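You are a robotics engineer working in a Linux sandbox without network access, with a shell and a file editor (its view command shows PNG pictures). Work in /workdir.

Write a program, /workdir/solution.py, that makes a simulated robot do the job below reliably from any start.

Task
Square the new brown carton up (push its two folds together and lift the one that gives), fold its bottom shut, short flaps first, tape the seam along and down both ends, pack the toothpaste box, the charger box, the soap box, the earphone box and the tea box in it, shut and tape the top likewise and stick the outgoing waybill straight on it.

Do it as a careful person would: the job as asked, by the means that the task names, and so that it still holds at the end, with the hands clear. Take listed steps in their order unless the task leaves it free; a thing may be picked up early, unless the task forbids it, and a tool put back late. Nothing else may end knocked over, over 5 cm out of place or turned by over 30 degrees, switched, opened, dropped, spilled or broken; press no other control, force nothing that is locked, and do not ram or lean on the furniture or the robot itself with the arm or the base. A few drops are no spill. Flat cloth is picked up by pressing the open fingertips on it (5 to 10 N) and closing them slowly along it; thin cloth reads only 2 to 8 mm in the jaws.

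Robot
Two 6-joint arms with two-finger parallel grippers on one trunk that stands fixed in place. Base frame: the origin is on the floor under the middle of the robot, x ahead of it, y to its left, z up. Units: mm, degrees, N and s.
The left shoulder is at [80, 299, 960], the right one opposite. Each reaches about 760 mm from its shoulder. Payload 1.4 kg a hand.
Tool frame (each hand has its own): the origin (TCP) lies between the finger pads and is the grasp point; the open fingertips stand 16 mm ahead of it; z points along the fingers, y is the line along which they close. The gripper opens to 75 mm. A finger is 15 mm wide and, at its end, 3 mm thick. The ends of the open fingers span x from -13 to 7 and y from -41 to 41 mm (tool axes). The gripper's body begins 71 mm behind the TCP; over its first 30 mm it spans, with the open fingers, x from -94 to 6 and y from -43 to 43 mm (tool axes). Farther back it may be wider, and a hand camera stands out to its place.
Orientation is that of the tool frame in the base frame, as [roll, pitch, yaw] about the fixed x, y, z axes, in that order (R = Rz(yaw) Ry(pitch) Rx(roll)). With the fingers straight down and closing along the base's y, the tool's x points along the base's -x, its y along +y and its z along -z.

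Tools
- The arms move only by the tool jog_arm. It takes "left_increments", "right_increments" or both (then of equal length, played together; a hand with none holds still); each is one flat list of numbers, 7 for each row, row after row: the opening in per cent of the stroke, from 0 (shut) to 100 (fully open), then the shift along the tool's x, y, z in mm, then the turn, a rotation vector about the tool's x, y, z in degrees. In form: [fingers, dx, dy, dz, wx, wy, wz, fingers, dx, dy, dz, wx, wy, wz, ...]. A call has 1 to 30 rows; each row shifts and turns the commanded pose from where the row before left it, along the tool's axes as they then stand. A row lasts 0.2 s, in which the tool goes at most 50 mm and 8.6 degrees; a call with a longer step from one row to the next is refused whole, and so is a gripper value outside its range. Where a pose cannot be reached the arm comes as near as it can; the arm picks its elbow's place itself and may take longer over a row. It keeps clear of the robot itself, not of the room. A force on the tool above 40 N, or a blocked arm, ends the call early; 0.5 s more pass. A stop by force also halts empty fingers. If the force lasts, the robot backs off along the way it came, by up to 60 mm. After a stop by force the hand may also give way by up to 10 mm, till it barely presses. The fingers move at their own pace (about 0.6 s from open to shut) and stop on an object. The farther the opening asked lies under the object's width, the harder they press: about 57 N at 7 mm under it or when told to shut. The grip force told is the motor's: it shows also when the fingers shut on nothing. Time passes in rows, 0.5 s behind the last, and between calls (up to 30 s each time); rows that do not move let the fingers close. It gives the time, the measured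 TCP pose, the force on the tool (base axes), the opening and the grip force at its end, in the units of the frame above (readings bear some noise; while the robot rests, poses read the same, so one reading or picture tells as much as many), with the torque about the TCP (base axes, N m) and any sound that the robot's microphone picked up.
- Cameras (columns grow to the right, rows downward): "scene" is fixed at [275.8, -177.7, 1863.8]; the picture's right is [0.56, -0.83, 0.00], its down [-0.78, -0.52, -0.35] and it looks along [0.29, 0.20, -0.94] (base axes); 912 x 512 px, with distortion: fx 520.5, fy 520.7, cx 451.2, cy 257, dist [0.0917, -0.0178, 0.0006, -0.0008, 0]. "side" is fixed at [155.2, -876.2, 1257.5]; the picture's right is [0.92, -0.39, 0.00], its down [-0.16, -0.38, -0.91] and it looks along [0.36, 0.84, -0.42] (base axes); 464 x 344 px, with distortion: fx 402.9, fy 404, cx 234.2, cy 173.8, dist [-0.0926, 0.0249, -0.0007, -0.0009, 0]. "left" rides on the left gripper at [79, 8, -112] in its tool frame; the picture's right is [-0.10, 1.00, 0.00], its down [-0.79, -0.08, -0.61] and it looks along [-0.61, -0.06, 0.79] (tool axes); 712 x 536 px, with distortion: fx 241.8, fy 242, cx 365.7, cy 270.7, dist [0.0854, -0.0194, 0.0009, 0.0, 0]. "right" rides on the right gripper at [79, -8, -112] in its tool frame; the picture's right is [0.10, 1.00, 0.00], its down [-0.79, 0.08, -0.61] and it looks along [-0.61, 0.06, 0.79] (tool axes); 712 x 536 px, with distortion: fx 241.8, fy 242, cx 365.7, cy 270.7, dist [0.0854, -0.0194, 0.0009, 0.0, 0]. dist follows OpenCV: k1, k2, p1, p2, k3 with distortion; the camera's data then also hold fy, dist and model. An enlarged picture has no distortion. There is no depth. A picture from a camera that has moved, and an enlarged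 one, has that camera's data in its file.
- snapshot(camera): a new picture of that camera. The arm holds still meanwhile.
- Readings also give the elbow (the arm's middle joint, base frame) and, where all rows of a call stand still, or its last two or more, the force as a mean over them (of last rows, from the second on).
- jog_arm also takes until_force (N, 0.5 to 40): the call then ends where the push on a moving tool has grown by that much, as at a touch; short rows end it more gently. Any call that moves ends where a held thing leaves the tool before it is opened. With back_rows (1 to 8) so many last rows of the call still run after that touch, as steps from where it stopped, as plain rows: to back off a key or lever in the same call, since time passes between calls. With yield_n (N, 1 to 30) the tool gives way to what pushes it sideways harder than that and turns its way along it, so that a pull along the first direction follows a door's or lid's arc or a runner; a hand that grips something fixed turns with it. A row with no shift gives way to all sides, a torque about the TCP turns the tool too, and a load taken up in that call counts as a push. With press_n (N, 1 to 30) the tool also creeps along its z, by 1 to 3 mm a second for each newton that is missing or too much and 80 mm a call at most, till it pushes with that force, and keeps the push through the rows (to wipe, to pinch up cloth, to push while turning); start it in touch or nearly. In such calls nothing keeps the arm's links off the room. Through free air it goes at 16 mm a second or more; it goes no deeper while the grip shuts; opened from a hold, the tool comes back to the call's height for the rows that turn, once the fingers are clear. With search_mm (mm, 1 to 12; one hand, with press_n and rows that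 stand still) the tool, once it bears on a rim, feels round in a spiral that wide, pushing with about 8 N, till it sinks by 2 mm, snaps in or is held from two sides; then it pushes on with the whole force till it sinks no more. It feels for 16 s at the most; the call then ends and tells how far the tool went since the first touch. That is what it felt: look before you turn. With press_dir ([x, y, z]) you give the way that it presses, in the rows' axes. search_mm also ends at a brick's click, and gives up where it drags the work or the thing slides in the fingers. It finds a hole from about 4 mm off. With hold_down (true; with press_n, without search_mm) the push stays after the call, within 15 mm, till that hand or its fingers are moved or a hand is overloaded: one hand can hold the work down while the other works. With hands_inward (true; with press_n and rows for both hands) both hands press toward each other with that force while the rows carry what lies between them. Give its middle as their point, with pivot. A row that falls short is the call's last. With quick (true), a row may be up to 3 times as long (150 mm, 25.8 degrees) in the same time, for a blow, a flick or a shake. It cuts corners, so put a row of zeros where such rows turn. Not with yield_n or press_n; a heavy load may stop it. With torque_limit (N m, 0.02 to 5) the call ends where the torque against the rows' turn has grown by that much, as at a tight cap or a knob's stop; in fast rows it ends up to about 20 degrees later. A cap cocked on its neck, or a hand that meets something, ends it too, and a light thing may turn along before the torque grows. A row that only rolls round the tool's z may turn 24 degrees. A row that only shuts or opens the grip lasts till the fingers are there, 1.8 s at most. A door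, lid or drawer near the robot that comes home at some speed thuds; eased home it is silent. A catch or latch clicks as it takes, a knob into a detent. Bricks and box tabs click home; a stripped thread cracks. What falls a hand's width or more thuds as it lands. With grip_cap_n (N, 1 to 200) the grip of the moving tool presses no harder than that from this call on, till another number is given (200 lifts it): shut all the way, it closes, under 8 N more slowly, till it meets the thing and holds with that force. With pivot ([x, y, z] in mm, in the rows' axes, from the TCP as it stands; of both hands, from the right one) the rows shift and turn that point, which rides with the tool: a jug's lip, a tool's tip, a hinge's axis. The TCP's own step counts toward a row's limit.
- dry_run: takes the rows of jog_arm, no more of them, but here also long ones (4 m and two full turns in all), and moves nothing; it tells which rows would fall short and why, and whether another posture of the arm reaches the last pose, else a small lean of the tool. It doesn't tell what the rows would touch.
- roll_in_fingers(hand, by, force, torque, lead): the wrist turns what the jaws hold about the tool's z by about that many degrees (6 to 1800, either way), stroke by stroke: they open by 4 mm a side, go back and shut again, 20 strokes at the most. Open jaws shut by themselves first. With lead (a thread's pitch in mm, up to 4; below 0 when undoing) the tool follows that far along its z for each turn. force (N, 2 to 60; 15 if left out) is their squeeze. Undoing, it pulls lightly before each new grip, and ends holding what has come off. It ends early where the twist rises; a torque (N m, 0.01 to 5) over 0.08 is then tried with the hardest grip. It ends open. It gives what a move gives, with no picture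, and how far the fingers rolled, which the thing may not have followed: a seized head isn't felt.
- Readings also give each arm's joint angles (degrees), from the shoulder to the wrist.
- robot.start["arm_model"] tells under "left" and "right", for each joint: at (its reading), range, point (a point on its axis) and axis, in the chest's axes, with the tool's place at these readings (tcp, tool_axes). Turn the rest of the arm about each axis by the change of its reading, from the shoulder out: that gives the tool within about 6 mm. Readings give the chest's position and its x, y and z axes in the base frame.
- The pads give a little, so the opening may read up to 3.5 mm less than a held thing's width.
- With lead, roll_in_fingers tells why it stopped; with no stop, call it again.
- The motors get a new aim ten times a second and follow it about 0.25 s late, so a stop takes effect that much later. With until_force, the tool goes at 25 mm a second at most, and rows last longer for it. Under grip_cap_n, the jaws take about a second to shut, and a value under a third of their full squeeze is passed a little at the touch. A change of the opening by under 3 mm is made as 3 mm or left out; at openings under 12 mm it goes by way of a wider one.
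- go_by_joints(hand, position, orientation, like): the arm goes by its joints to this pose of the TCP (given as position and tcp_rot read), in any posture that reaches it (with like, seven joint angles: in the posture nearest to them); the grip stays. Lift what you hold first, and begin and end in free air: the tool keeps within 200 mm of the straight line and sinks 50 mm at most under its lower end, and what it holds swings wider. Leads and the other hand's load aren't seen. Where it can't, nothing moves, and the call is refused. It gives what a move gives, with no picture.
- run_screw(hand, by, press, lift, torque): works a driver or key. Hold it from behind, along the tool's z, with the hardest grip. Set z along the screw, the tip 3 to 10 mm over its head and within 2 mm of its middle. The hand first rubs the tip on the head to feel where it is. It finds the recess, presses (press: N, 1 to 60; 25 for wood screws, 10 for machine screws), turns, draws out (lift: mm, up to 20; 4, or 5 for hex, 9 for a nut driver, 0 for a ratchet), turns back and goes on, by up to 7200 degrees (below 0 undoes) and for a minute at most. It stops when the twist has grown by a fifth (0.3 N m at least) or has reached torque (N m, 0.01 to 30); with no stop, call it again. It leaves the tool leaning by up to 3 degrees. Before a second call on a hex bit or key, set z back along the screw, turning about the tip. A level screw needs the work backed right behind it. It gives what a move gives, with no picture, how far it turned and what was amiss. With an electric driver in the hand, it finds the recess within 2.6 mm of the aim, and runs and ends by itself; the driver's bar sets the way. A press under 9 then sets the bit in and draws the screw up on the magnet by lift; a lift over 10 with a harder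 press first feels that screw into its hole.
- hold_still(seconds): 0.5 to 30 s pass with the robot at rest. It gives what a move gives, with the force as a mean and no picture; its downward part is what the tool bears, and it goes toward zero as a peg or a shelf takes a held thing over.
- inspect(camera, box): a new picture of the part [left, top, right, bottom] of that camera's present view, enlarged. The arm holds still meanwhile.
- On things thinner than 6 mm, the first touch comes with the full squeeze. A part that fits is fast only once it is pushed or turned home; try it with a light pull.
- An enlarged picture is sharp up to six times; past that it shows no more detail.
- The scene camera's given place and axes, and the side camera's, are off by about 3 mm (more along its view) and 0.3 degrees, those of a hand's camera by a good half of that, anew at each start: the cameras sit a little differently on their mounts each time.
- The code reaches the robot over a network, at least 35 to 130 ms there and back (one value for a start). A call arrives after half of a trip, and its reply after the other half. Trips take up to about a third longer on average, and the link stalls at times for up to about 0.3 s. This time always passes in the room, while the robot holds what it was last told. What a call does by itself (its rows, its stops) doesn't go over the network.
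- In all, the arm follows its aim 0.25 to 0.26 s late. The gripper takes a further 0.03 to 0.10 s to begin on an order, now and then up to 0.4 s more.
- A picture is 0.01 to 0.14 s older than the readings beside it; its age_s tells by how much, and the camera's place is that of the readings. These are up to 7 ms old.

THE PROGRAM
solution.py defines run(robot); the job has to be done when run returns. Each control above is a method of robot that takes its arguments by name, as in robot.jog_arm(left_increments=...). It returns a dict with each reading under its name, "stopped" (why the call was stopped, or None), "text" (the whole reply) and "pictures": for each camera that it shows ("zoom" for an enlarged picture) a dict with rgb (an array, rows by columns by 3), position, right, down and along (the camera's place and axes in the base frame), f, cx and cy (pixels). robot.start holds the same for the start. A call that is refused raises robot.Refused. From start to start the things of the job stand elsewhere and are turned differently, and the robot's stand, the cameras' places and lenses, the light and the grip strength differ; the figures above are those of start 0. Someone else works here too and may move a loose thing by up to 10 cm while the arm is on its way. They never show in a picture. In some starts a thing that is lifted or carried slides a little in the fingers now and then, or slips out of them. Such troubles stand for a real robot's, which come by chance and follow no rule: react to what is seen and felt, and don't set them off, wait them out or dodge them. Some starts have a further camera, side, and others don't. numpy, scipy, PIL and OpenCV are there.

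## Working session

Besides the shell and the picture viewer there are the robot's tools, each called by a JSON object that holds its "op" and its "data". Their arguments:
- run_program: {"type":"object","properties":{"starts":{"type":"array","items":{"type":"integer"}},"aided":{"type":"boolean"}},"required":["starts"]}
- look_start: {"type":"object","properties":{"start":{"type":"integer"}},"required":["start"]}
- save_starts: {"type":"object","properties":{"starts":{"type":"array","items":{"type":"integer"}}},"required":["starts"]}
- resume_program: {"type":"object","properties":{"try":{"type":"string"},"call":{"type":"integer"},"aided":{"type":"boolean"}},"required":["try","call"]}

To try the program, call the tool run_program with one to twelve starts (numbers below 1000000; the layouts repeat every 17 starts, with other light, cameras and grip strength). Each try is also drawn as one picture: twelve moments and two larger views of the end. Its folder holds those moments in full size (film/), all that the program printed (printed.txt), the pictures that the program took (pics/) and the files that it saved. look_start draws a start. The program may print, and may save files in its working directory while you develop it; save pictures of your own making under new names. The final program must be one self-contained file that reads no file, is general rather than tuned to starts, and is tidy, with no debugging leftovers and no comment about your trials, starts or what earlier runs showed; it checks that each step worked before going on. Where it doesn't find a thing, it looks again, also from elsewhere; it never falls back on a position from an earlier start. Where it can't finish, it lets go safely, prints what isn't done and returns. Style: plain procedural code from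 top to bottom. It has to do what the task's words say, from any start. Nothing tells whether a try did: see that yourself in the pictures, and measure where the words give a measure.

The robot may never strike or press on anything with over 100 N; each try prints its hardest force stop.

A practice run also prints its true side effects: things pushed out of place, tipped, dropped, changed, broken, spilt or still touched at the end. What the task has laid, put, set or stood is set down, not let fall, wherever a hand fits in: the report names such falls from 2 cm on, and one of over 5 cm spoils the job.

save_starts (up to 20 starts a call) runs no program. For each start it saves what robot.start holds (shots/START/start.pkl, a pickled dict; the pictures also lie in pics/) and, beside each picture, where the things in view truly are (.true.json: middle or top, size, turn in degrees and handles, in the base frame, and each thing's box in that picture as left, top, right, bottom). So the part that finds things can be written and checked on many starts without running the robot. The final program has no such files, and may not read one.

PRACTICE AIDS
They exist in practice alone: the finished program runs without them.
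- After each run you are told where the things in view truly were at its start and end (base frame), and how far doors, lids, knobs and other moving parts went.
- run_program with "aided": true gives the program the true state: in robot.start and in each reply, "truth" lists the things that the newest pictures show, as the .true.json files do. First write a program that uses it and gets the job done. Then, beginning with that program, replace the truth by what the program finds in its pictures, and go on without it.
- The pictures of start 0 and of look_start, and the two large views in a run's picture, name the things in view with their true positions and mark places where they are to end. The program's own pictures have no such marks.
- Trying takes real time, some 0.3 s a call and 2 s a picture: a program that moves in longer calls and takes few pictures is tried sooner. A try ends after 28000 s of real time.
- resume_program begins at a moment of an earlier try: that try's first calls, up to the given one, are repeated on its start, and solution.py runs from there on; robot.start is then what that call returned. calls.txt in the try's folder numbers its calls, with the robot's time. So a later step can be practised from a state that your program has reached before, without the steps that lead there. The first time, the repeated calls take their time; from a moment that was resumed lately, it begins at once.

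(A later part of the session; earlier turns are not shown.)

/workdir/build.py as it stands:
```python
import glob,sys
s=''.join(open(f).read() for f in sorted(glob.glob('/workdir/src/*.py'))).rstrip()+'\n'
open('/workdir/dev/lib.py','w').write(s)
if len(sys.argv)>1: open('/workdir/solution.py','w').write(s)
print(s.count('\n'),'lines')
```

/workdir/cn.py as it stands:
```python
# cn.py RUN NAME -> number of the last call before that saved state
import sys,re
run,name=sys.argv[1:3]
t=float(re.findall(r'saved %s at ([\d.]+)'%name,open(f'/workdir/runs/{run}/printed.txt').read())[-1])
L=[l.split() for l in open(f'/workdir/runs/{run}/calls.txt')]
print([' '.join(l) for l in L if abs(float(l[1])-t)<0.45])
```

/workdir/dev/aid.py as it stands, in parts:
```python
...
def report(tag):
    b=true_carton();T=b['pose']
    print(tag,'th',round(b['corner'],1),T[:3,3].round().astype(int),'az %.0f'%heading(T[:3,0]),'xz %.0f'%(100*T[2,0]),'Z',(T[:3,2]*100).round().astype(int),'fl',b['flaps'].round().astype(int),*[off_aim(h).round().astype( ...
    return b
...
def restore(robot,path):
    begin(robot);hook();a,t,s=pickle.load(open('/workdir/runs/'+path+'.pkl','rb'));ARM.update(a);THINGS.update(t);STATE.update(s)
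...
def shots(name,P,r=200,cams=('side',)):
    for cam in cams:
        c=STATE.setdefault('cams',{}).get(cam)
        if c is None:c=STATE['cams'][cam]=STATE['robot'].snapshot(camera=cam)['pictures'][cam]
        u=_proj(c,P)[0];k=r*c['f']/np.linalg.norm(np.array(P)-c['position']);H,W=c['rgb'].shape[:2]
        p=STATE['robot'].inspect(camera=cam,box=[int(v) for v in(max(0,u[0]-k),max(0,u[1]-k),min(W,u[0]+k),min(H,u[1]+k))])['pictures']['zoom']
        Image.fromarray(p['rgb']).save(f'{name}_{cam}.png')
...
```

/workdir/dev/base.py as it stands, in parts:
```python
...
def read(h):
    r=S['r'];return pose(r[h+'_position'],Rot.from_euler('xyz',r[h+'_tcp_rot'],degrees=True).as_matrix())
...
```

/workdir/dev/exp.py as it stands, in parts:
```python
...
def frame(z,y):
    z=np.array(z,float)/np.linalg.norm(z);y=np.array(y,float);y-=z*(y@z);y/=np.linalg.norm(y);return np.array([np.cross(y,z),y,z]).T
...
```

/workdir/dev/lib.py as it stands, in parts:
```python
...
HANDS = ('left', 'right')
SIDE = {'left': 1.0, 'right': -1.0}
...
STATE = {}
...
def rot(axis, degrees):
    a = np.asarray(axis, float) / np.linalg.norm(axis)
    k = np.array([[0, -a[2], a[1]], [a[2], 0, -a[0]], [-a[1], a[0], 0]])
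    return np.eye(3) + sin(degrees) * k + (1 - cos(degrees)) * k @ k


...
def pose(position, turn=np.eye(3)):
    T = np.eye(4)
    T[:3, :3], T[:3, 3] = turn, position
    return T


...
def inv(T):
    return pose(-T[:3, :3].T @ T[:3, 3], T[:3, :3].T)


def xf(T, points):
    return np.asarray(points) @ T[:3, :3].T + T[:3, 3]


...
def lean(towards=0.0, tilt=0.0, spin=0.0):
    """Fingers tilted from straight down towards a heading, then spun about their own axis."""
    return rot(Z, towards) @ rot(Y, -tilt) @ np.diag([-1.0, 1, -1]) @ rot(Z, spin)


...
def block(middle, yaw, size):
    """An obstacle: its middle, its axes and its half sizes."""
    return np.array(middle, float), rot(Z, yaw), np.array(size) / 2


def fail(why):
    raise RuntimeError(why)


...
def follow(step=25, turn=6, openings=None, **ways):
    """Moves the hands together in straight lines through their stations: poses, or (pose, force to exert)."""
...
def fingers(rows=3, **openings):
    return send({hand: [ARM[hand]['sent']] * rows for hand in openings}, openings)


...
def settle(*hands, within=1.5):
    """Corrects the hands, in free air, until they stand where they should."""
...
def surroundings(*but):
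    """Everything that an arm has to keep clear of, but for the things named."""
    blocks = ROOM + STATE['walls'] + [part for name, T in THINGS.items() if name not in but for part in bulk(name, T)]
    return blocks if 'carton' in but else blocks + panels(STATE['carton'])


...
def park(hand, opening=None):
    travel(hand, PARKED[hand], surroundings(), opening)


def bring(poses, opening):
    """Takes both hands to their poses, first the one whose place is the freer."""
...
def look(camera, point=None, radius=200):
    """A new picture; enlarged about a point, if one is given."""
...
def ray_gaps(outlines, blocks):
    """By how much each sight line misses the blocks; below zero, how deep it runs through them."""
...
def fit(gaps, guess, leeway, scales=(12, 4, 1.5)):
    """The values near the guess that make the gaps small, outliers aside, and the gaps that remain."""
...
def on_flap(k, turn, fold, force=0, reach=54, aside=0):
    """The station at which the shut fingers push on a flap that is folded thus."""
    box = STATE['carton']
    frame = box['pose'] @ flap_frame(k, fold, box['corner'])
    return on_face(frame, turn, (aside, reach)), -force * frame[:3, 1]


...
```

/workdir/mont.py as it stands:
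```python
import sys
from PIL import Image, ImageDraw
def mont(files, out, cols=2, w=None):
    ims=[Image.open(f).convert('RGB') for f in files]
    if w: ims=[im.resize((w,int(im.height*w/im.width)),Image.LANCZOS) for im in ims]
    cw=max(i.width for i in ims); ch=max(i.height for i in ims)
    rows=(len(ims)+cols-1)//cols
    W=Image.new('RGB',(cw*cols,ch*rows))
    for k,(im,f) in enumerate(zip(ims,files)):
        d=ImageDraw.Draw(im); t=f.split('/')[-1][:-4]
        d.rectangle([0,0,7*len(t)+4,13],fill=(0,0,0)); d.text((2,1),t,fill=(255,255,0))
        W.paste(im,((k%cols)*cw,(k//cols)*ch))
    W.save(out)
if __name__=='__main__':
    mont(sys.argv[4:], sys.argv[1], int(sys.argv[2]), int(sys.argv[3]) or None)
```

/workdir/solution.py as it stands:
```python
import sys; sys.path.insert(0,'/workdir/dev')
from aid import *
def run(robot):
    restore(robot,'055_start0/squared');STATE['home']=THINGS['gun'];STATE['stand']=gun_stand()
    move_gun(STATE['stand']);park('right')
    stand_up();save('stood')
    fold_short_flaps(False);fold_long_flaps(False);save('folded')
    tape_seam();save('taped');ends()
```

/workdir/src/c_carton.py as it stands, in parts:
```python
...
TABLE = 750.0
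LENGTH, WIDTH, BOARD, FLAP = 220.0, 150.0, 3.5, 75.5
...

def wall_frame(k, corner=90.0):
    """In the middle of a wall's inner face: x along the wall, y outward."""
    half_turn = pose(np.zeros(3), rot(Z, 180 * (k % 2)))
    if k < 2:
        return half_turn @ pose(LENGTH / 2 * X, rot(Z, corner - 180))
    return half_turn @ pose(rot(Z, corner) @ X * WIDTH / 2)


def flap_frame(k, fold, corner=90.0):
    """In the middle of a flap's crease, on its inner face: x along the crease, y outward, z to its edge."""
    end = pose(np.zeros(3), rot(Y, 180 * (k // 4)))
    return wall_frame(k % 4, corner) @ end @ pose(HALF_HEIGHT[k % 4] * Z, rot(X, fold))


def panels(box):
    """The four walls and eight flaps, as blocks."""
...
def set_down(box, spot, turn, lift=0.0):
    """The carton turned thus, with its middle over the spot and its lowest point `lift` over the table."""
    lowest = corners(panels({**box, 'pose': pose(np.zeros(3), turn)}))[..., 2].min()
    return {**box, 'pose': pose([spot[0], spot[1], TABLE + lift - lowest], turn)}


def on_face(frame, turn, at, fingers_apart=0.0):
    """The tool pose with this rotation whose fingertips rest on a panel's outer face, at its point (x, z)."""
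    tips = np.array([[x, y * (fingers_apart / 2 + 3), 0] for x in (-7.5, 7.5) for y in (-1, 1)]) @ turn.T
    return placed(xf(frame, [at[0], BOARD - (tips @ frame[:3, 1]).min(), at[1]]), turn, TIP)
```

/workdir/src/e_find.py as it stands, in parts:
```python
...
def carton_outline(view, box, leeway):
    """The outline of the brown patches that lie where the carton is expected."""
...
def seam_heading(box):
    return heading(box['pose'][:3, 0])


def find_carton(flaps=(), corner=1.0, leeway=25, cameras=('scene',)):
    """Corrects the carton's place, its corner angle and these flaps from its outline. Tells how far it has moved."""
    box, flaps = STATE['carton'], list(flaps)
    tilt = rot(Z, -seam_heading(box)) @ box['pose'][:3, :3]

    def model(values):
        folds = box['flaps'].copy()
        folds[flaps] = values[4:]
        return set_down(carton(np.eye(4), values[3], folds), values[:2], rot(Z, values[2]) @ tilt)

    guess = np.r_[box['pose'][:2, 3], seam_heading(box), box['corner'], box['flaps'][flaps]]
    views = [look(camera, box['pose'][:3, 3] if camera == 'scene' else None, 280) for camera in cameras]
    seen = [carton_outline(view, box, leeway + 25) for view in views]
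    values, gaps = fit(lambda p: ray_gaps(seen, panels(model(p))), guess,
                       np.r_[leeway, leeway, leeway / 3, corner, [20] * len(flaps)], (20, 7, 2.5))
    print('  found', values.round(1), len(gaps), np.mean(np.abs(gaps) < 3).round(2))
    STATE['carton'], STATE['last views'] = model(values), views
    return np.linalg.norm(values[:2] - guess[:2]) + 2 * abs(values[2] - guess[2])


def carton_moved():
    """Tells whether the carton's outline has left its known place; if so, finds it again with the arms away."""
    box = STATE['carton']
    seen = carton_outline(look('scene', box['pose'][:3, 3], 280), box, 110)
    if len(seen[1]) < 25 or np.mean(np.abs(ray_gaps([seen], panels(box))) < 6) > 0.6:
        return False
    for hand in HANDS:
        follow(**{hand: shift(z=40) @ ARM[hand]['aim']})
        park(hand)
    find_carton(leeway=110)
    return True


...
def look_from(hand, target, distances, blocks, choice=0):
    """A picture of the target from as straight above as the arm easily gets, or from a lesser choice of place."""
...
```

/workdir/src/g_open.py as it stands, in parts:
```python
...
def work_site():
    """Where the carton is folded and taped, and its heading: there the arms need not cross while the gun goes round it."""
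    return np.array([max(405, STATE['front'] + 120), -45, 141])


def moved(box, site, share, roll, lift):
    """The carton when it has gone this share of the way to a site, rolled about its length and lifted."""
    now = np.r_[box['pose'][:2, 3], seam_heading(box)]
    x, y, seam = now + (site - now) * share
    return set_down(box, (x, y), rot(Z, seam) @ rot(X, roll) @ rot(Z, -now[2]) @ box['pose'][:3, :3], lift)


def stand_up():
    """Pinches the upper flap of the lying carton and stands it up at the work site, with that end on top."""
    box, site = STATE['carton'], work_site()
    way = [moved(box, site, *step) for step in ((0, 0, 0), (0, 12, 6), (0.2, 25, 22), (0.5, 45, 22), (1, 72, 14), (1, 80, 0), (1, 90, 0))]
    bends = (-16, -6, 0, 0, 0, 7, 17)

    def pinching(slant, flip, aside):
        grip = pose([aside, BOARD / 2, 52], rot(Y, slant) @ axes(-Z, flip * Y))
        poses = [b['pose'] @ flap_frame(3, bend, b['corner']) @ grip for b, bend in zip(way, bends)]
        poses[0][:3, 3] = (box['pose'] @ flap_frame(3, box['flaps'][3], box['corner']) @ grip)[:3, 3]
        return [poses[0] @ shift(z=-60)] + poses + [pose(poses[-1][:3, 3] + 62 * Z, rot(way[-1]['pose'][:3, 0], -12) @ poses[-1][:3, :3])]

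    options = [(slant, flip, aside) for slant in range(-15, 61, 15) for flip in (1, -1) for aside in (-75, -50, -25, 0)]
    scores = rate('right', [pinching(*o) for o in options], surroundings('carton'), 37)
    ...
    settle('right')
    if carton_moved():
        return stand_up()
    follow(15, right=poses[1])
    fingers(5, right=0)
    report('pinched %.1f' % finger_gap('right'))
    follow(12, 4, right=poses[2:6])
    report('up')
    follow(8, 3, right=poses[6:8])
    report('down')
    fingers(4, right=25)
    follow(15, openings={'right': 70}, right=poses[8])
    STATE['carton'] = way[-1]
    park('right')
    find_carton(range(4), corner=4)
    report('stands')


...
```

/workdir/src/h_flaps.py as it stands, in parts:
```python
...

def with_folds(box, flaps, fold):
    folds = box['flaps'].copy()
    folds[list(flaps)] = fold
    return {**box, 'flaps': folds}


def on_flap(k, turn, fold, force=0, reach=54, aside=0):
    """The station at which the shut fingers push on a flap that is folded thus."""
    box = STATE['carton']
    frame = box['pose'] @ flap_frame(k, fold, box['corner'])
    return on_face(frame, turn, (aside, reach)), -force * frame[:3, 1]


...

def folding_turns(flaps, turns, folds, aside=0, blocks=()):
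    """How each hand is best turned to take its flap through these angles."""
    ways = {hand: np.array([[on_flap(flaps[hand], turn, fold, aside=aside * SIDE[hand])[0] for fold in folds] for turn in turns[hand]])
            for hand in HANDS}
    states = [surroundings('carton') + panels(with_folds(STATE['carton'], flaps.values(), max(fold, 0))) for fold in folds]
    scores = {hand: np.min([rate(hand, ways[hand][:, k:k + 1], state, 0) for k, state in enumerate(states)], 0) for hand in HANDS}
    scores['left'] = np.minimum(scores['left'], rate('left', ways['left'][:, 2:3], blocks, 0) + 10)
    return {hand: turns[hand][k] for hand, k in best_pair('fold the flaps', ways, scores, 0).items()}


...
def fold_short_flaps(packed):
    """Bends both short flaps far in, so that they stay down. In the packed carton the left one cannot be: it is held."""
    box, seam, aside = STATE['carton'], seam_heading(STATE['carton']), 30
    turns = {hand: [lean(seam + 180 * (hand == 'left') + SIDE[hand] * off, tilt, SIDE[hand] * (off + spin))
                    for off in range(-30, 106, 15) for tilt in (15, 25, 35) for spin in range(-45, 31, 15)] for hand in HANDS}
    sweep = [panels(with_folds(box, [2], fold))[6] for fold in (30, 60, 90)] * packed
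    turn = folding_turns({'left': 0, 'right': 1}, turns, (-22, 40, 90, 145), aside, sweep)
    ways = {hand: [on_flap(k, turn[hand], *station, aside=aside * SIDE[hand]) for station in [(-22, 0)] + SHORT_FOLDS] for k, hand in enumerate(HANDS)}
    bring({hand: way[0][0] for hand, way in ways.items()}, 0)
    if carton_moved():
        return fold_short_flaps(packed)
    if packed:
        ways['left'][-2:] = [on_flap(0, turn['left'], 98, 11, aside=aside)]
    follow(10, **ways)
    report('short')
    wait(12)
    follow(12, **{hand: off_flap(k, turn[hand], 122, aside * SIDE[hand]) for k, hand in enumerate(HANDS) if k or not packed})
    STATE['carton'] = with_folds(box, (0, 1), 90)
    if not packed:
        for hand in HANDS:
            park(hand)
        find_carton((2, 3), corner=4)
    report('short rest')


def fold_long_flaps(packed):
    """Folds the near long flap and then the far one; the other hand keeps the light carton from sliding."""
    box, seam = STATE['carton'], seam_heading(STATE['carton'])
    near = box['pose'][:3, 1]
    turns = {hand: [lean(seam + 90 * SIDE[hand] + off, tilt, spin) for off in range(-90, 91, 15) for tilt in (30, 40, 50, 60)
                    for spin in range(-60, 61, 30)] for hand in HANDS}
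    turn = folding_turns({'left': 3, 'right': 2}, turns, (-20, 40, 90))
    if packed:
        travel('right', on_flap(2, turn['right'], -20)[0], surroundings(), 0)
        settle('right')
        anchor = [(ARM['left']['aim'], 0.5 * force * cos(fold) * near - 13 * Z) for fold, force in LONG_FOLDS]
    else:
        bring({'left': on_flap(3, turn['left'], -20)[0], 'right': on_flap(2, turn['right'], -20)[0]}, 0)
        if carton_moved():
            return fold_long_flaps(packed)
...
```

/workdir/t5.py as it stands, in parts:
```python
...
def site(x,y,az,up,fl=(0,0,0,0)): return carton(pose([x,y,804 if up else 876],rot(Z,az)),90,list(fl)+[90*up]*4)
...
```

```bash
cd /workdir; python3 - <<'E'
s=open('src/g_open.py').read()
s=s.replace("max(405, STATE['front'] + 120), -45, 141","max(405, STATE['front'] + 95), -50, 141")
s=s.replace("""    way = [moved(box, site, *step) for step in ((0, 0, 0), (0, 12, 6), (0.2, 25, 22), (0.5, 45, 22), (1, 72, 14), (1, 80, 0), (1, 90, 0))]
    bends = (-16, -6, 0, 0, 0, 7, 17)
""","""    way = [moved(box, site, *step) for step in ((0, 0, 0), (0, 12, 6), (0.2, 25, 22), (0.5, 45, 26))]
    standing = moved(box, site, 1, 90, 0)
    edge = pose(xf(standing['pose'], [0, WIDTH / 2, 0]) * [1, 1, 0] + TABLE * Z, rot(Z, site[2]))
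    way += [{**box, 'pose': edge @ pose(lift * Z, rot(X, -tilt)) @ inv(edge) @ standing['pose']} for tilt, lift in ((18, 20), (18, 0), (10, 0), (3, 0))]
    bends = (-16, -6, 0, 0, 0, 0, 7, 14)
""")
s=s.replace("""    follow(8, 3, right=poses[6:8])
    report('down')
    fingers(4, right=25)
    follow(15, openings={'right': 70}, right=poses[8])
    STATE['carton'] = way[-1]
    park('right')
    find_carton(range(4), corner=4)
""","""    settle('right', within=4)
    follow(8, 3, right=poses[6:9])
    report('down')
    fingers(4, right=25)
    follow(15, openings={'right': 70}, right=poses[9])
    STATE['carton'] = standing
    park('right')
    find_carton(corner=4)
""")
s=s.replace("rot(way[-1]['pose'][:3, 0], -12)","rot(edge[:3, 0], -12)")
open('src/g_open.py','w').write(s)

s=open('src/e_find.py').read()
a=s.index('def find_carton');b=s.index('def carton_moved')
s=s[:a]+'''def fit_carton(views, flaps, corner, leeway):
    """The carton that best explains its outline in these views, and the share of the outline that it explains."""
    box = STATE['carton']
    tilt = rot(Z, -seam_heading(box)) @ box['pose'][:3, :3]
    seen = [carton_outline(view, box, leeway + 30) for view in views]

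    def model(values):
        return set_down(with_folds({**box, 'corner': values[3]}, flaps, values[4:]), values[:2], rot(Z, values[2]) @ tilt)

    best = 0, box
    for offset in ((0, 0), (1, 0), (0, 1), (-1, 0), (0, -1)):
        if best[0] < 0.88 and sum(len(lines) for _, lines in seen) > 40:
            guess = np.r_[box['pose'][:2, 3] + leeway * np.array(offset), seam_heading(box), box['corner'], box['flaps'][list(flaps)]]
            values, gaps = fit(lambda p: ray_gaps(seen, panels(model(p))), guess,
                               np.r_[leeway, leeway, leeway / 3, corner, [15] * len(flaps)], (20, 7, 2.5))
            best = max(best, (np.mean(np.abs(gaps) < 3), model(values)), key=lambda found: found[0])
    return best


def find_carton(flaps=(), corner=1.0, leeway=30):
    """Corrects the carton's place, its corner angle and these flaps; while they do not fit its outline, looks from elsewhere too."""
    middle = STATE['carton']['pose'][:3, 3]
    for attempt, hands in enumerate(((), (), ('left',), HANDS)):
        views = []
        for hand in hands:
            views += look_from(hand, middle, (380, 420, 460), surroundings() + [block(middle, 0, [420, 420, 260])], attempt)
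            park(hand)
        share, box = fit_carton(views + [look('scene', middle, 280 + 30 * attempt)], flaps, corner, leeway + 35 * attempt)
        print('  found', box['pose'][:2, 3].round(), round(seam_heading(box), 1), round(box['corner'], 1), box['flaps'].round(), round(share, 2))
        if share > 0.8 - 0.07 * attempt:
            STATE['carton'] = box
            return
    fail('the carton is not to be seen as it should stand')


'''+s[b:]
open('src/e_find.py','w').write(s)

s=open('src/h_flaps.py').read()
a=s.index('def with_folds');b=s.index('def on_flap')
wf=s[a:b];s=s[:a]+s[b:]
s=s.replace("box, seam, aside = STATE['carton'], seam_heading(STATE['carton']), 30","box, seam = STATE['carton'], seam_heading(STATE['carton'])\n    aside = {'left': 30, 'right': -30} if packed else {'left': 22, 'right': -38}")
s=s.replace("def folding_turns(flaps, turns, folds, aside=0, blocks=()):","def folding_turns(flaps, turns, folds, aside, blocks=()):")
s=s.replace("aside=aside * SIDE[hand])","aside=aside[hand])").replace("98, 11, aside=aside)","98, 11, aside=aside['left'])").replace("122, aside * SIDE[hand])","122, aside[hand])")
s=s.replace("turns, (-20, 40, 90))","turns, (-20, 40, 90), {'left': 0, 'right': 0})")
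s=s.replace("""    frame = box['pose'] @ flap_frame(k, fold, box['corner'])
    return on_face(frame, turn, (aside, reach)), -force * frame[:3, 1]""","""    frame = box['pose'] @ flap_frame(k, fold, box['corner'])
    return on_face(frame, turn, (aside, reach)), -force * (box['pose'] @ flap_frame(k, fold))[:3, 1]""")
s=s.replace("for off in range(-30, 106, 15) for tilt in (15, 25, 35) for spin in range(-45, 31, 15)]","for off in range(-30, 121, 15) for tilt in (15, 22, 30, 38) for spin in range(-45, 31, 15)]")
open('src/h_flaps.py','w').write(s)
s=open('src/c_carton.py').read()
s=s.replace("def wall_frame(",wf+"def wall_frame(")
open('src/c_carton.py','w').write(s)
E
python3 build.py; grep -n "aside" src/h_flaps.py | cut -c1-170
```

```text
1596 lines
9:def on_flap(k, turn, fold, force=0, reach=54, aside=0):
13:    return on_face(frame, turn, (aside, reach)), -force * (box['pose'] @ flap_frame(k, fold))[:3, 1]
28:def folding_turns(flaps, turns, folds, aside, blocks=()):
30:    ways = {hand: np.array([[on_flap(flaps[hand], turn, fold, aside=aside[hand])[0] for fold in folds] for turn in turns[hand]])
38:def off_flap(k, turn, last, aside=0):
40:    return [on_flap(k, turn, last - 20, 4, aside=aside), on_flap(k, turn, 0.55 * last, aside=aside),
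41:            shift(z=35) @ on_flap(k, turn, 0.3 * last, aside=aside)[0]]
47:    aside = {'left': 30, 'right': -30} if packed else {'left': 22, 'right': -38}
51:    turn = folding_turns({'left': 0, 'right': 1}, turns, (-22, 40, 90, 145), aside, sweep)
52:    ways = {hand: [on_flap(k, turn[hand], *station, aside=aside[hand]) for station in [(-22, 0)] + SHORT_FOLDS] for k, hand in enumerate(HANDS)}
57:        ways['left'][-2:] = [on_flap(0, turn['left'], 98, 11, aside=aside['left'])]
61:    follow(12, **{hand: off_flap(k, turn[hand], 122, aside[hand]) for k, hand in enumerate(HANDS) if k or not packed})
```

{"op": "resume_program", "data": {"try": "055_start0", "call": 174, "aided": true}}

```text
start 0: the program crashed; ended at 478 s after 135 calls; force stops 0; side effects: none; picture: runs/070_start0/film.png
truly, at the start (base frame, mm): new brown carton middle [505.0, 99.0, 752.0], turned -68.0 degrees; toothpaste box middle [484.0, 305.0, 767.0], turned -7.0 degrees; new brown carton inside top [463.0, 82.0, 828.0], turned -68.0 degrees; charger box middle [617.0, 342.0, 767.0], turned -9.0 degrees; soap box middle [493.0, 398.0, 765.0], turned 154.0 degrees; earphone box middle [725.0, 379.0, 764.0], turned 6.0 degrees; tea box middle [676.0, 196.0, 770.0], turned 105.0 degrees; outgoing waybill middle [545.0, -448.0, 825.0], turned -69.0 degrees; new brown carton front bottom flap middle [422.0, 66.0, 752.0], turned to 0.0 degrees (shut 90.0, open 0.0); new brown carton left bottom flap middle [413.0, 100.0, 758.0], turned to 0.0 degrees (shut 90.0, open 0.0); new brown carton back bottom flap middle [478.0, -74.0, 761.0], turned to 0.0 degrees (shut 90.0, open 0.0); new brown carton left wall middle [492.0, 131.0, 758.0], turned to 2.0 degrees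 (shut 90.0, open 0.0); new brown carton right bottom flap middle [495.0, -105.0, 754.0], turned to -0.0 degrees (shut 90.0, open 0.0); door lever middle [189.0, 572.0, 1021.0], turned to -0.0 degrees (shut 0.0, open 40.0); new brown carton left top flap middle [571.0, 163.0, 758.0], turned to 0.0 degrees (shut 90.0, open 0.0); new brown carton back wall middle [560.0, -41.0, 761.0], turned to 178.0 degrees (shut 90.0, open 0.0)
truly, at the end (base frame, mm): new brown carton middle [273.0, -65.0, 876.0], turned -30.0 degrees; toothpaste box middle [484.0, 305.0, 767.0], turned -7.0 degrees; new brown carton inside top [311.0, 1.0, 921.0], turned -30.0 degrees; charger box middle [617.0, 342.0, 767.0], turned -9.0 degrees; soap box middle [493.0, 398.0, 765.0], turned 154.0 degrees; earphone box middle [725.0, 379.0, 764.0], turned 6.0 degrees; tea box middle [676.0, 196.0, 770.0], turned 105.0 degrees; outgoing waybill middle [545.0, -448.0, 825.0], turned -69.0 degrees; new brown carton front bottom flap middle [272.0, -65.0, 965.0], turned to -0.4 degrees (shut 90.0, open 0.0); door lever middle [189.0, 572.0, 1021.0], turned to -0.0 degrees (shut 0.0, open 40.0); new brown carton left bottom flap middle [246.0, 24.0, 961.0], turned to 4.6 degrees (shut 90.0, open 0.0); blue tape gun middle [401.0, -307.0, 779.0], turned -69.0 degrees; new brown carton right bottom flap middle [436.0, -87.0, 961.0], turned to 1.5 degrees (shut 90.0, open 0.0); new brown carton left wall middle [245.0, 26.0, 876.0], turned to 55.9 degrees (shut 90.0, open 0.0); new brown carton front top flap middle [272.0, -65.0, 788.0], turned to -0.6 degrees (shut 90.0, open 0.0); new brown carton right wall middle [437.0, -88.0, 876.0], turned to 55.9 degrees (shut 90.0, open 0.0)
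truly, parts that move: new brown carton front bottom flap turns from 90 (shut) to 0 (open) degrees: 0 at the start, -1.4 to 1.3 on the way, -0.4 at the end; new brown carton left bottom flap turns from 90 (shut) to 0 (open) degrees: 0 at the start, 0 to 8.1 on the way, 4.6 at the end; new brown carton back bottom flap turns from 90 (shut) to 0 (open) degrees: 0 at the start, -11.4 to 10.5 on the way, 1 at the end; new brown carton left wall turns from 90 (shut) to 0 (open) degrees: 2 at the start, 2 to 83.8 on the way, 55.9 at the end; new brown carton right bottom flap turns from 90 (shut) to 0 (open) degrees: -0 at the start, -2.8 to 4.5 on the way, 1.5 at the end; door lever turns from 0 (shut) to 40 (open) degrees: -0 at the start, -0 to -0 on the way, -0 at the end; new brown carton left top flap turns from 90 (shut) to 0 (open) degrees: 0 at the start, 0 to 1.2 on the way, 1.1 at the end; new brown carton back wall turns from 90 (shut) to 0 (open) degrees: 178 at the start, 96.2 to 178 on the way, 124.1 at the end
12 th 73.1 [328 -12 876] az 165 xz -0 Z [  0   0 100] fl [8 4 0 1 1 0 0 1] [ 3 -3  0] [-7  0 -2] give 23 30
near 30 th 70.7 [325  -6 877] az 155 xz -4 Z [ -4   0 100] fl [8 4 0 1 1 0 0 1] [10 -6  2] [-21  -4 -13] give 32 38
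near 55 th 62.1 [321   1 877] az 155 xz -6 Z [ -6   0 100] fl [ 8  4 -1  0  1  0  0  1] [12 -6  3] [-30 -14 -21] give 23 22
near 75 th 60.9 [321   4 876] az 155 xz -5 Z [ -6   0 100] fl [ 7  4 -1  0  1  0 -2  1] [12 -4  2] [-30 -25 -27] give 17 14
near 90 th 60.6 [321   7 876] az 155 xz -7 Z [ -8   0 100] fl [ 7  4 -1  0  1  0 -5  1] [10  1 -1] [-33 -25 -16] give 11 52
far 0 th 59.9 [321   8 876] az 155 xz -7 Z [ -8   0 100] fl [ 7  4 -1  0  1  0 -6  1] [1 5 0] [-35 -23 -18] give 5 62
far 12 th 49.4 [328  -1 877] az 155 xz -9 Z [-10  -1 100] fl [ 2  1  1  1  1  0 -9  1] [10 -6  4] [-37 -16 -18] give 23 45
far 30 th 38.5 [332 -13 877] az 155 xz -9 Z [-11  -1  99] fl [  1  -3   1   6   1   0 -11   1] [ 10 -13   4] [-37 -14 -19] give 26 39
far 55 th 28.7 [335 -24 877] az 155 xz -10 Z [-11  -1  99] fl [  0   0   1   2   1   0 -12   1] [  2  -3 -11] [-37 -13 -19] give 27 47
far 75 th 28.0 [334 -25 877] az 155 xz -10 Z [-12   0  99] fl [  0   0   1   1   1   0 -11   1] [ -5  10 -16] [-38 -14 -20] give 33 56
far 90 th 27.6 [334 -26 877] az 155 xz -10 Z [-11   0  99] fl [  0   0   1   1   1   0 -10   1] [-4 14 -4] [-39 -14 -21] give 65 65
  found [337. -26.] 148.9 68.8 [90. 90. 56. 54.  0.  0.  0.  0.] 0.51
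  found [344. -27.] 149.0 64.1 [90. 90. 59. 55.  0.  0.  0.  0.] 0.59
  found [344. -26.] 147.8 62.0 [90. 90. 48. 27.  0.  0.  0.  0.] 0.42
  found [336. -25.] 143.3 62.8 [90. 90. 14. 10.  0.  0.  0.  0.] 0.48
Traceback (most recent call last):
  File "solution.py", line 7, in run
    fold_short_flaps(False);fold_long_flaps(False);save('folded')
                            ~~~~~~~~~~~~~~~^^^^^^^
  File "/workdir/dev/lib.py", line 1362, in fold_long_flaps
    find_carton((2, 3), corner=4)
    ~~~~~~~~~~~^^^^^^^^^^^^^^^^^^
  File "/workdir/dev/lib.py", line 808, in find_carton
    fail('the carton is not to be seen as it should stand')
    ~~~~^^^^^^^^^^^^^^^^^^^^^^^^^^^^^^^^^^^^^^^^^^^^^^^^^^^
  File "/workdir/dev/lib.py", line 104, in fail
    raise RuntimeError(why)
RuntimeError: the carton is not to be seen as it should stand
```

```bash
cd /workdir; head -24 runs/070_start0/printed.txt | cut -c1-190; python3 mont.py view/m.png 3 520 runs/070_start0/film/0[1-6]*.png
```

```text
take the gun 12 40
turn the gun 24 (array([ 340., -240.,  750.]), -70)
  near gun 0.66 [-2. -6.] 0
take the gun 12 40
  near gun 0.43 [2. 2.] 0
  gap 21.9 [0.4 0.7 0. ]
pinch the flap 17 (0, -1, 0)
pinched 2.7 th 81.2 [419  28 828] az 95 xz -0 Z [-100   -8    1] fl [  0   0   0 -11   1   0   0   0] [-5  0 -3] [ 1 -3 12] give 3 19
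up th 81.3 [376 -71 911] az 142 xz 3 Z [-16 -26  95] fl [ 0  0  0 -1  1  0  0  0] [-5  0 -3] [-5  1 -5] give 3 3
down th 80.6 [412 -44 884] az 142 xz 0 Z [-7 -9 99] fl [ 0  0  0 10  1  0  0  0] [-5  0 -3] [3 1 7] give 3 7
  found [411. -40.] 141.8 80.7 [0. 0. 0. 0. 0. 0. 0. 0.] 0.99
stands th 80.5 [418 -36 876] az 142 xz 0 Z [  0   0 100] fl [ 0  0  0 10  1  0  1  0] [-5  0 -3] [0 3 1] give 3 7
saved stood at 331.8
fold the flaps 12 (np.int64(110), np.int64(163))
short th 73.5 [324  -5 880] az 168 xz -3 Z [ -2   6 100] fl [ 8  4 -1 -1  1  0  1  4] [-11  29  13] [ -4 -35 -36] give 55 12
  found [396. -37.] 155.8 83.6 [90. 90. -2.  2.  0.  0.  0.  0.] 0.42
  found [398. -34.] 164.8 79.4 [90. 90. -1.  0.  0.  0.  0.  0.] 0.47
  found [319. -19.] 168.3 73.7 [90. 90. -0. -1.  0.  0.  0.  0.] 0.64
  found [320. -19.] 168.9 73.8 [90. 90. -1. -1.  0.  0.  0.  0.] 0.69
short rest th 73.0 [328 -14 876] az 170 xz -0 Z [  0   0 100] fl [ 8  4 -1 -1  1  0  0  4] [-1  0 -4] [ 0  3 -1] give 3 6
fold the flaps 36 (np.int64(180), np.int64(64))
near 0 th 73.0 [328 -14 876] az 170 xz 0 Z [  0   0 100] fl [ 8  4 -1 -1  1  0  0  1] [-2 -1  0] [-2 -2  0] give 7 3
near 12 th 73.1 [328 -12 876] az 165 xz -0 Z [  0   0 100] fl [8 4 0 1 1 0 0 1] [ 3 -3  0] [-7  0 -2] give 23 30
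near 30 th 70.7 [325  -6 877] az 155 xz -4 Z [ -4   0 100] fl [8 4 0 1 1 0 0 1] [10 -6  2] [-21  -4 -13] give 32 38
```

View /workdir/view/m.png

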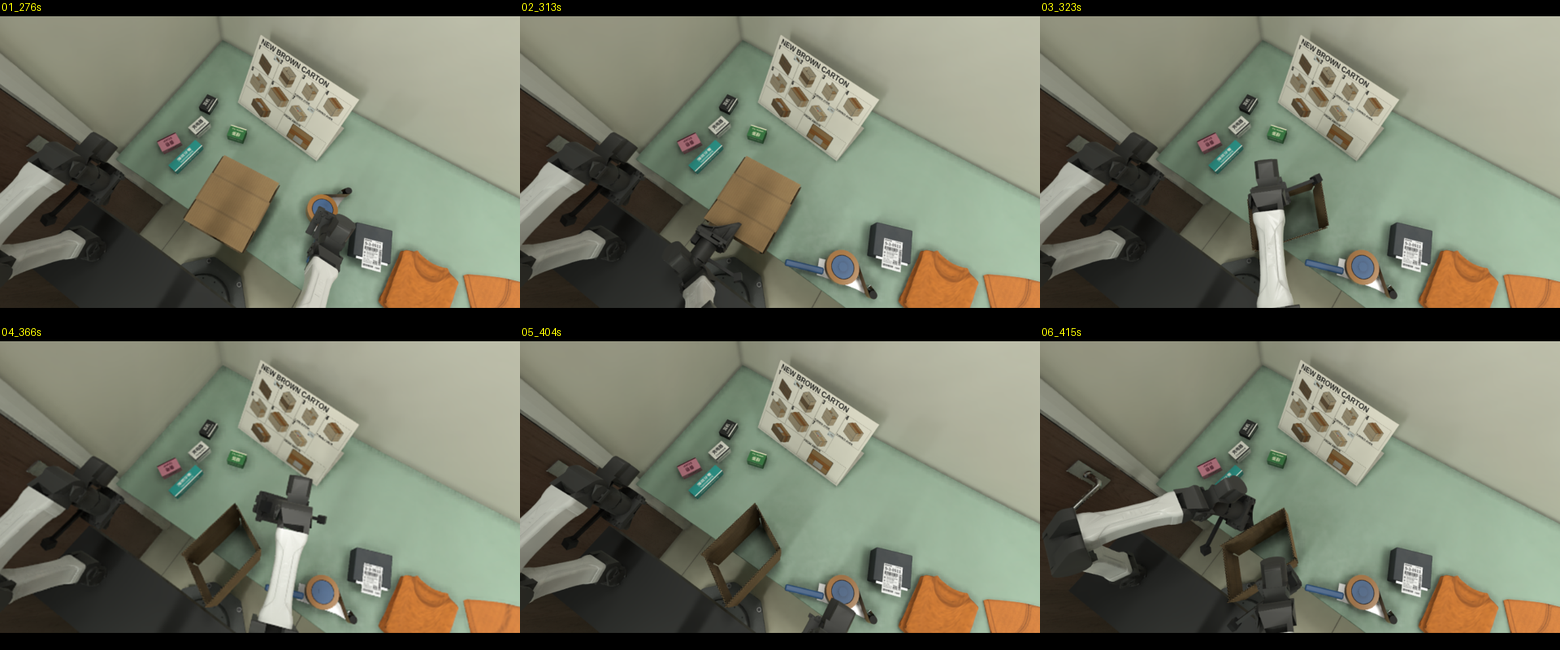

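```bash
cd /workdir; python3 cn.py 070_start0 stood; cat > solution.py <<'E'
import sys; sys.path.insert(0,'/workdir/dev')
from aid import *
def run(robot):
    restore(robot,'070_start0/stood');packed=False
    box, seam = STATE['carton'], seam_heading(STATE['carton'])
    aside = {'left': 22, 'right': -38}
    o=[(off,tilt,spin) for off in range(-30, 121, 15) for tilt in (15, 22, 30, 38) for spin in range(-45, 31, 15)]
    print(o[110],o[163])
    turns = {hand: [lean(seam + 180 * (hand == 'left') + SIDE[hand] * off, tilt, SIDE[hand] * (off + spin)) for off,tilt,spin in o] for hand in HANDS}
    turn = folding_turns({'left': 0, 'right': 1}, turns, (-22, 40, 90, 145), aside)
    ways = {hand: [on_flap(k, turn[hand], *station, aside=aside[hand]) for station in [(-22, 0),(0,0),(8,2),(15,4),(25,6),(35,7),(50,8)]] for k, hand in enumerate(HANDS)}
    bring({hand: way[0][0] for hand, way in ways.items()}, 0)
    for k in range(7):
        follow(10,**{h:ways[h][k] for h in HANDS});report(str(k));shots(f's{k}',box['pose'][:3,3]+80*Z,220,('scene',))
E
```

```text
['212 331.8 s jog_arm', '213 331.9 s inspect', '214 332.2 s snapshot']
```

{"op": "resume_program", "data": {"try": "070_start0", "call": 212, "aided": true}}

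```text
start 0: the program ran to its end; ended at 352 s after 34 calls; force stops 0; side effects: send carton right bottom is still touched; picture: runs/071_start0/film.png
truly, at the start (base frame, mm): new brown carton middle [505.0, 99.0, 752.0], turned -68.0 degrees; toothpaste box middle [484.0, 305.0, 767.0], turned -7.0 degrees; new brown carton inside top [463.0, 82.0, 828.0], turned -68.0 degrees; charger box middle [617.0, 342.0, 767.0], turned -9.0 degrees; soap box middle [493.0, 398.0, 765.0], turned 154.0 degrees; earphone box middle [725.0, 379.0, 764.0], turned 6.0 degrees; tea box middle [676.0, 196.0, 770.0], turned 105.0 degrees; outgoing waybill middle [545.0, -448.0, 825.0], turned -69.0 degrees; new brown carton front bottom flap middle [422.0, 66.0, 752.0], turned to 0.0 degrees (shut 90.0, open 0.0); new brown carton left bottom flap middle [413.0, 100.0, 758.0], turned to 0.0 degrees (shut 90.0, open 0.0); new brown carton back bottom flap middle [478.0, -74.0, 761.0], turned to 0.0 degrees (shut 90.0, open 0.0); new brown carton left wall middle [492.0, 131.0, 758.0], turned to 2.0 degrees (shut 90.0, open 0.0); new brown carton right bottom flap middle [495.0, -105.0, 754.0], turned to -0.0 degrees (shut 90.0, open 0.0); door lever middle [189.0, 572.0, 1021.0], turned to -0.0 degrees (shut 0.0, open 40.0); new brown carton left top flap middle [571.0, 163.0, 758.0], turned to 0.0 degrees (shut 90.0, open 0.0); new brown carton back wall middle [560.0, -41.0, 761.0], turned to 178.0 degrees (shut 90.0, open 0.0)
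truly, at the end (base frame, mm): new brown carton middle [313.0, -96.0, 876.0], turned -7.0 degrees; toothpaste box middle [484.0, 305.0, 767.0], turned -7.0 degrees; new brown carton inside top [321.0, -20.0, 921.0], turned -7.0 degrees; charger box middle [617.0, 342.0, 767.0], turned -9.0 degrees; soap box middle [493.0, 398.0, 765.0], turned 154.0 degrees; earphone box middle [725.0, 379.0, 764.0], turned 6.0 degrees; tea box middle [676.0, 196.0, 770.0], turned 105.0 degrees; outgoing waybill middle [545.0, -448.0, 825.0], turned -69.0 degrees; new brown carton back bottom flap middle [376.0, 43.0, 968.0], turned to -1.4 degrees (shut 90.0, open 0.0); new brown carton right bottom flap middle [449.0, -40.0, 966.0], turned to 7.1 degrees (shut 90.0, open 0.0); new brown carton right wall middle [457.0, -42.0, 882.0], turned to 71.0 degrees (shut 90.0, open 0.0); new brown carton back wall middle [380.0, 42.0, 879.0], turned to 109.0 degrees (shut 90.0, open 0.0); new brown carton front bottom flap middle [309.0, -97.0, 965.0], turned to -1.0 degrees (shut 90.0, open 0.0); new brown carton left bottom flap middle [237.0, -15.0, 958.0], turned to 7.4 degrees (shut 90.0, open 0.0); new brown carton right top flap middle [460.0, -42.0, 797.0], turned to 0.2 degrees (shut 90.0, open 0.0); new brown carton left wall middle [236.0, -12.0, 873.0], turned to 71.0 degrees (shut 90.0, open 0.0)
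truly, parts that move: new brown carton front bottom flap turns from 90 (shut) to 0 (open) degrees: 0 at the start, -7.2 to 0.3 on the way, -1 at the end; new brown carton left bottom flap turns from 90 (shut) to 0 (open) degrees: 0 at the start, 0 to 24.2 on the way, 7.4 at the end; new brown carton back bottom flap turns from 90 (shut) to 0 (open) degrees: 0 at the start, -11.4 to 10.5 on the way, -1.4 at the end; new brown carton left wall turns from 90 (shut) to 0 (open) degrees: 2 at the start, 2 to 83.8 on the way, 71 at the end; new brown carton right bottom flap turns from 90 (shut) to 0 (open) degrees: -0 at the start, -0 to 18.3 on the way, 7.1 at the end; door lever turns from 0 (shut) to 40 (open) degrees: -0 at the start, -0 to -0 on the way, -0 at the end; new brown carton left top flap turns from 90 (shut) to 0 (open) degrees: 0 at the start, 0 to 1.2 on the way, 1.2 at the end; new brown carton back wall turns from 90 (shut) to 0 (open) degrees: 178 at the start, 96.2 to 178 on the way, 109 at the end
(30, 30, -15) (60, 38, -30)
fold the flaps 12 (np.int64(110), np.int64(163))
0 th 80.5 [418 -36 876] az 142 xz -0 Z [  0   0 100] fl [0 0 0 1 1 0 1 0] [ 0 -1  1] [ -7  -2 -13] give 5 9
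1 th 80.5 [418 -34 876] az 143 xz -0 Z [  0   0 100] fl [1 1 0 1 1 0 1 0] [-2  1  0] [ 0 -2 -9] give 2 4
2 th 81.3 [417 -35 876] az 142 xz 0 Z [  0   0 100] fl [8 8 0 1 1 0 1 0] [ 0 -1 -1] [ -4  -1 -11] give 12 11
3 th 81.9 [415 -39 876] az 144 xz -0 Z [  0   0 100] fl [13 16  0  0  1  0  1  0] [ 0 -1  0] [ -7   2 -12] give 22 19
4 th 70.4 [399 -55 876] az 157 xz -0 Z [  0   0 100] fl [18 17 -4 -4  1  0  1  0] [-1  0 -1] [ -8   1 -11] give 29 33
5 th 68.3 [397 -53 876] az 158 xz 0 Z [  0   0 100] fl [24 18 -7 -5  1  0  1  0] [-2  1  0] [-3 -4 -9] give 35 46
6 th 70.3 [348 -28 877] az 173 xz -3 Z [ -3   0 100] fl [ 7  7 -1 -1  1  0  1  0] [ 4 -6 -1] [-17   0 -20] give 19 36
```

```bash
cd /workdir; python3 mont.py view/m.png 3 480 runs/071_start0/s[1-6]_scene.png
```

```text
(no output)
```

View /workdir/view/m.png

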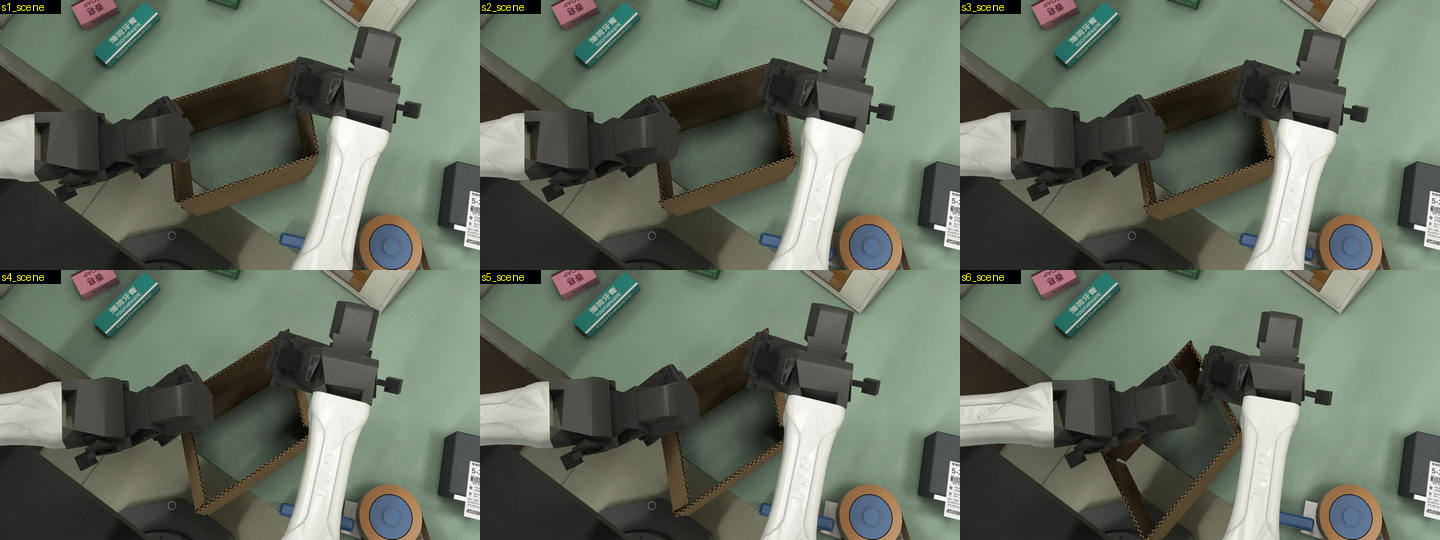

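```bash
cd /workdir; grep -h -E "^(stands|short|up |down)" runs/05[5-9]_start9/printed.txt | cut -c1-150 | head
```

```text
up th 78.1 [400  -4 901] az 108 xz -5 Z [-34  -6  94] fl [ 0  0  1 -1  1  0  0  0] [0 1 3] [-2  2  3] give 2 7
down th 85.7 [421   5 885] az 108 xz 0 Z [-14  -5  99] fl [ 0  0  1 13  1  0  0  0] [0 1 3] [ 9 12 28] give 2 38
stands th 84.8 [385 -14 876] az 110 xz 0 Z [  0   0 100] fl [ 0  0  1 13  1  0  0  0] [0 1 3] [-4  3  2] give 2 5
short th 87.4 [386 -12 876] az 114 xz 0 Z [  0   0 100] fl [160 150  -2  13   1   0   0   0] [-15  24 -19] [-11 -23 -18] give 28 25
short rest th 87.6 [386 -11 876] az 114 xz 0 Z [  1   0 100] fl [98 92 -2 13  1  0  0  0] [-4  0  1] [-5  2  1] give 2 4
```

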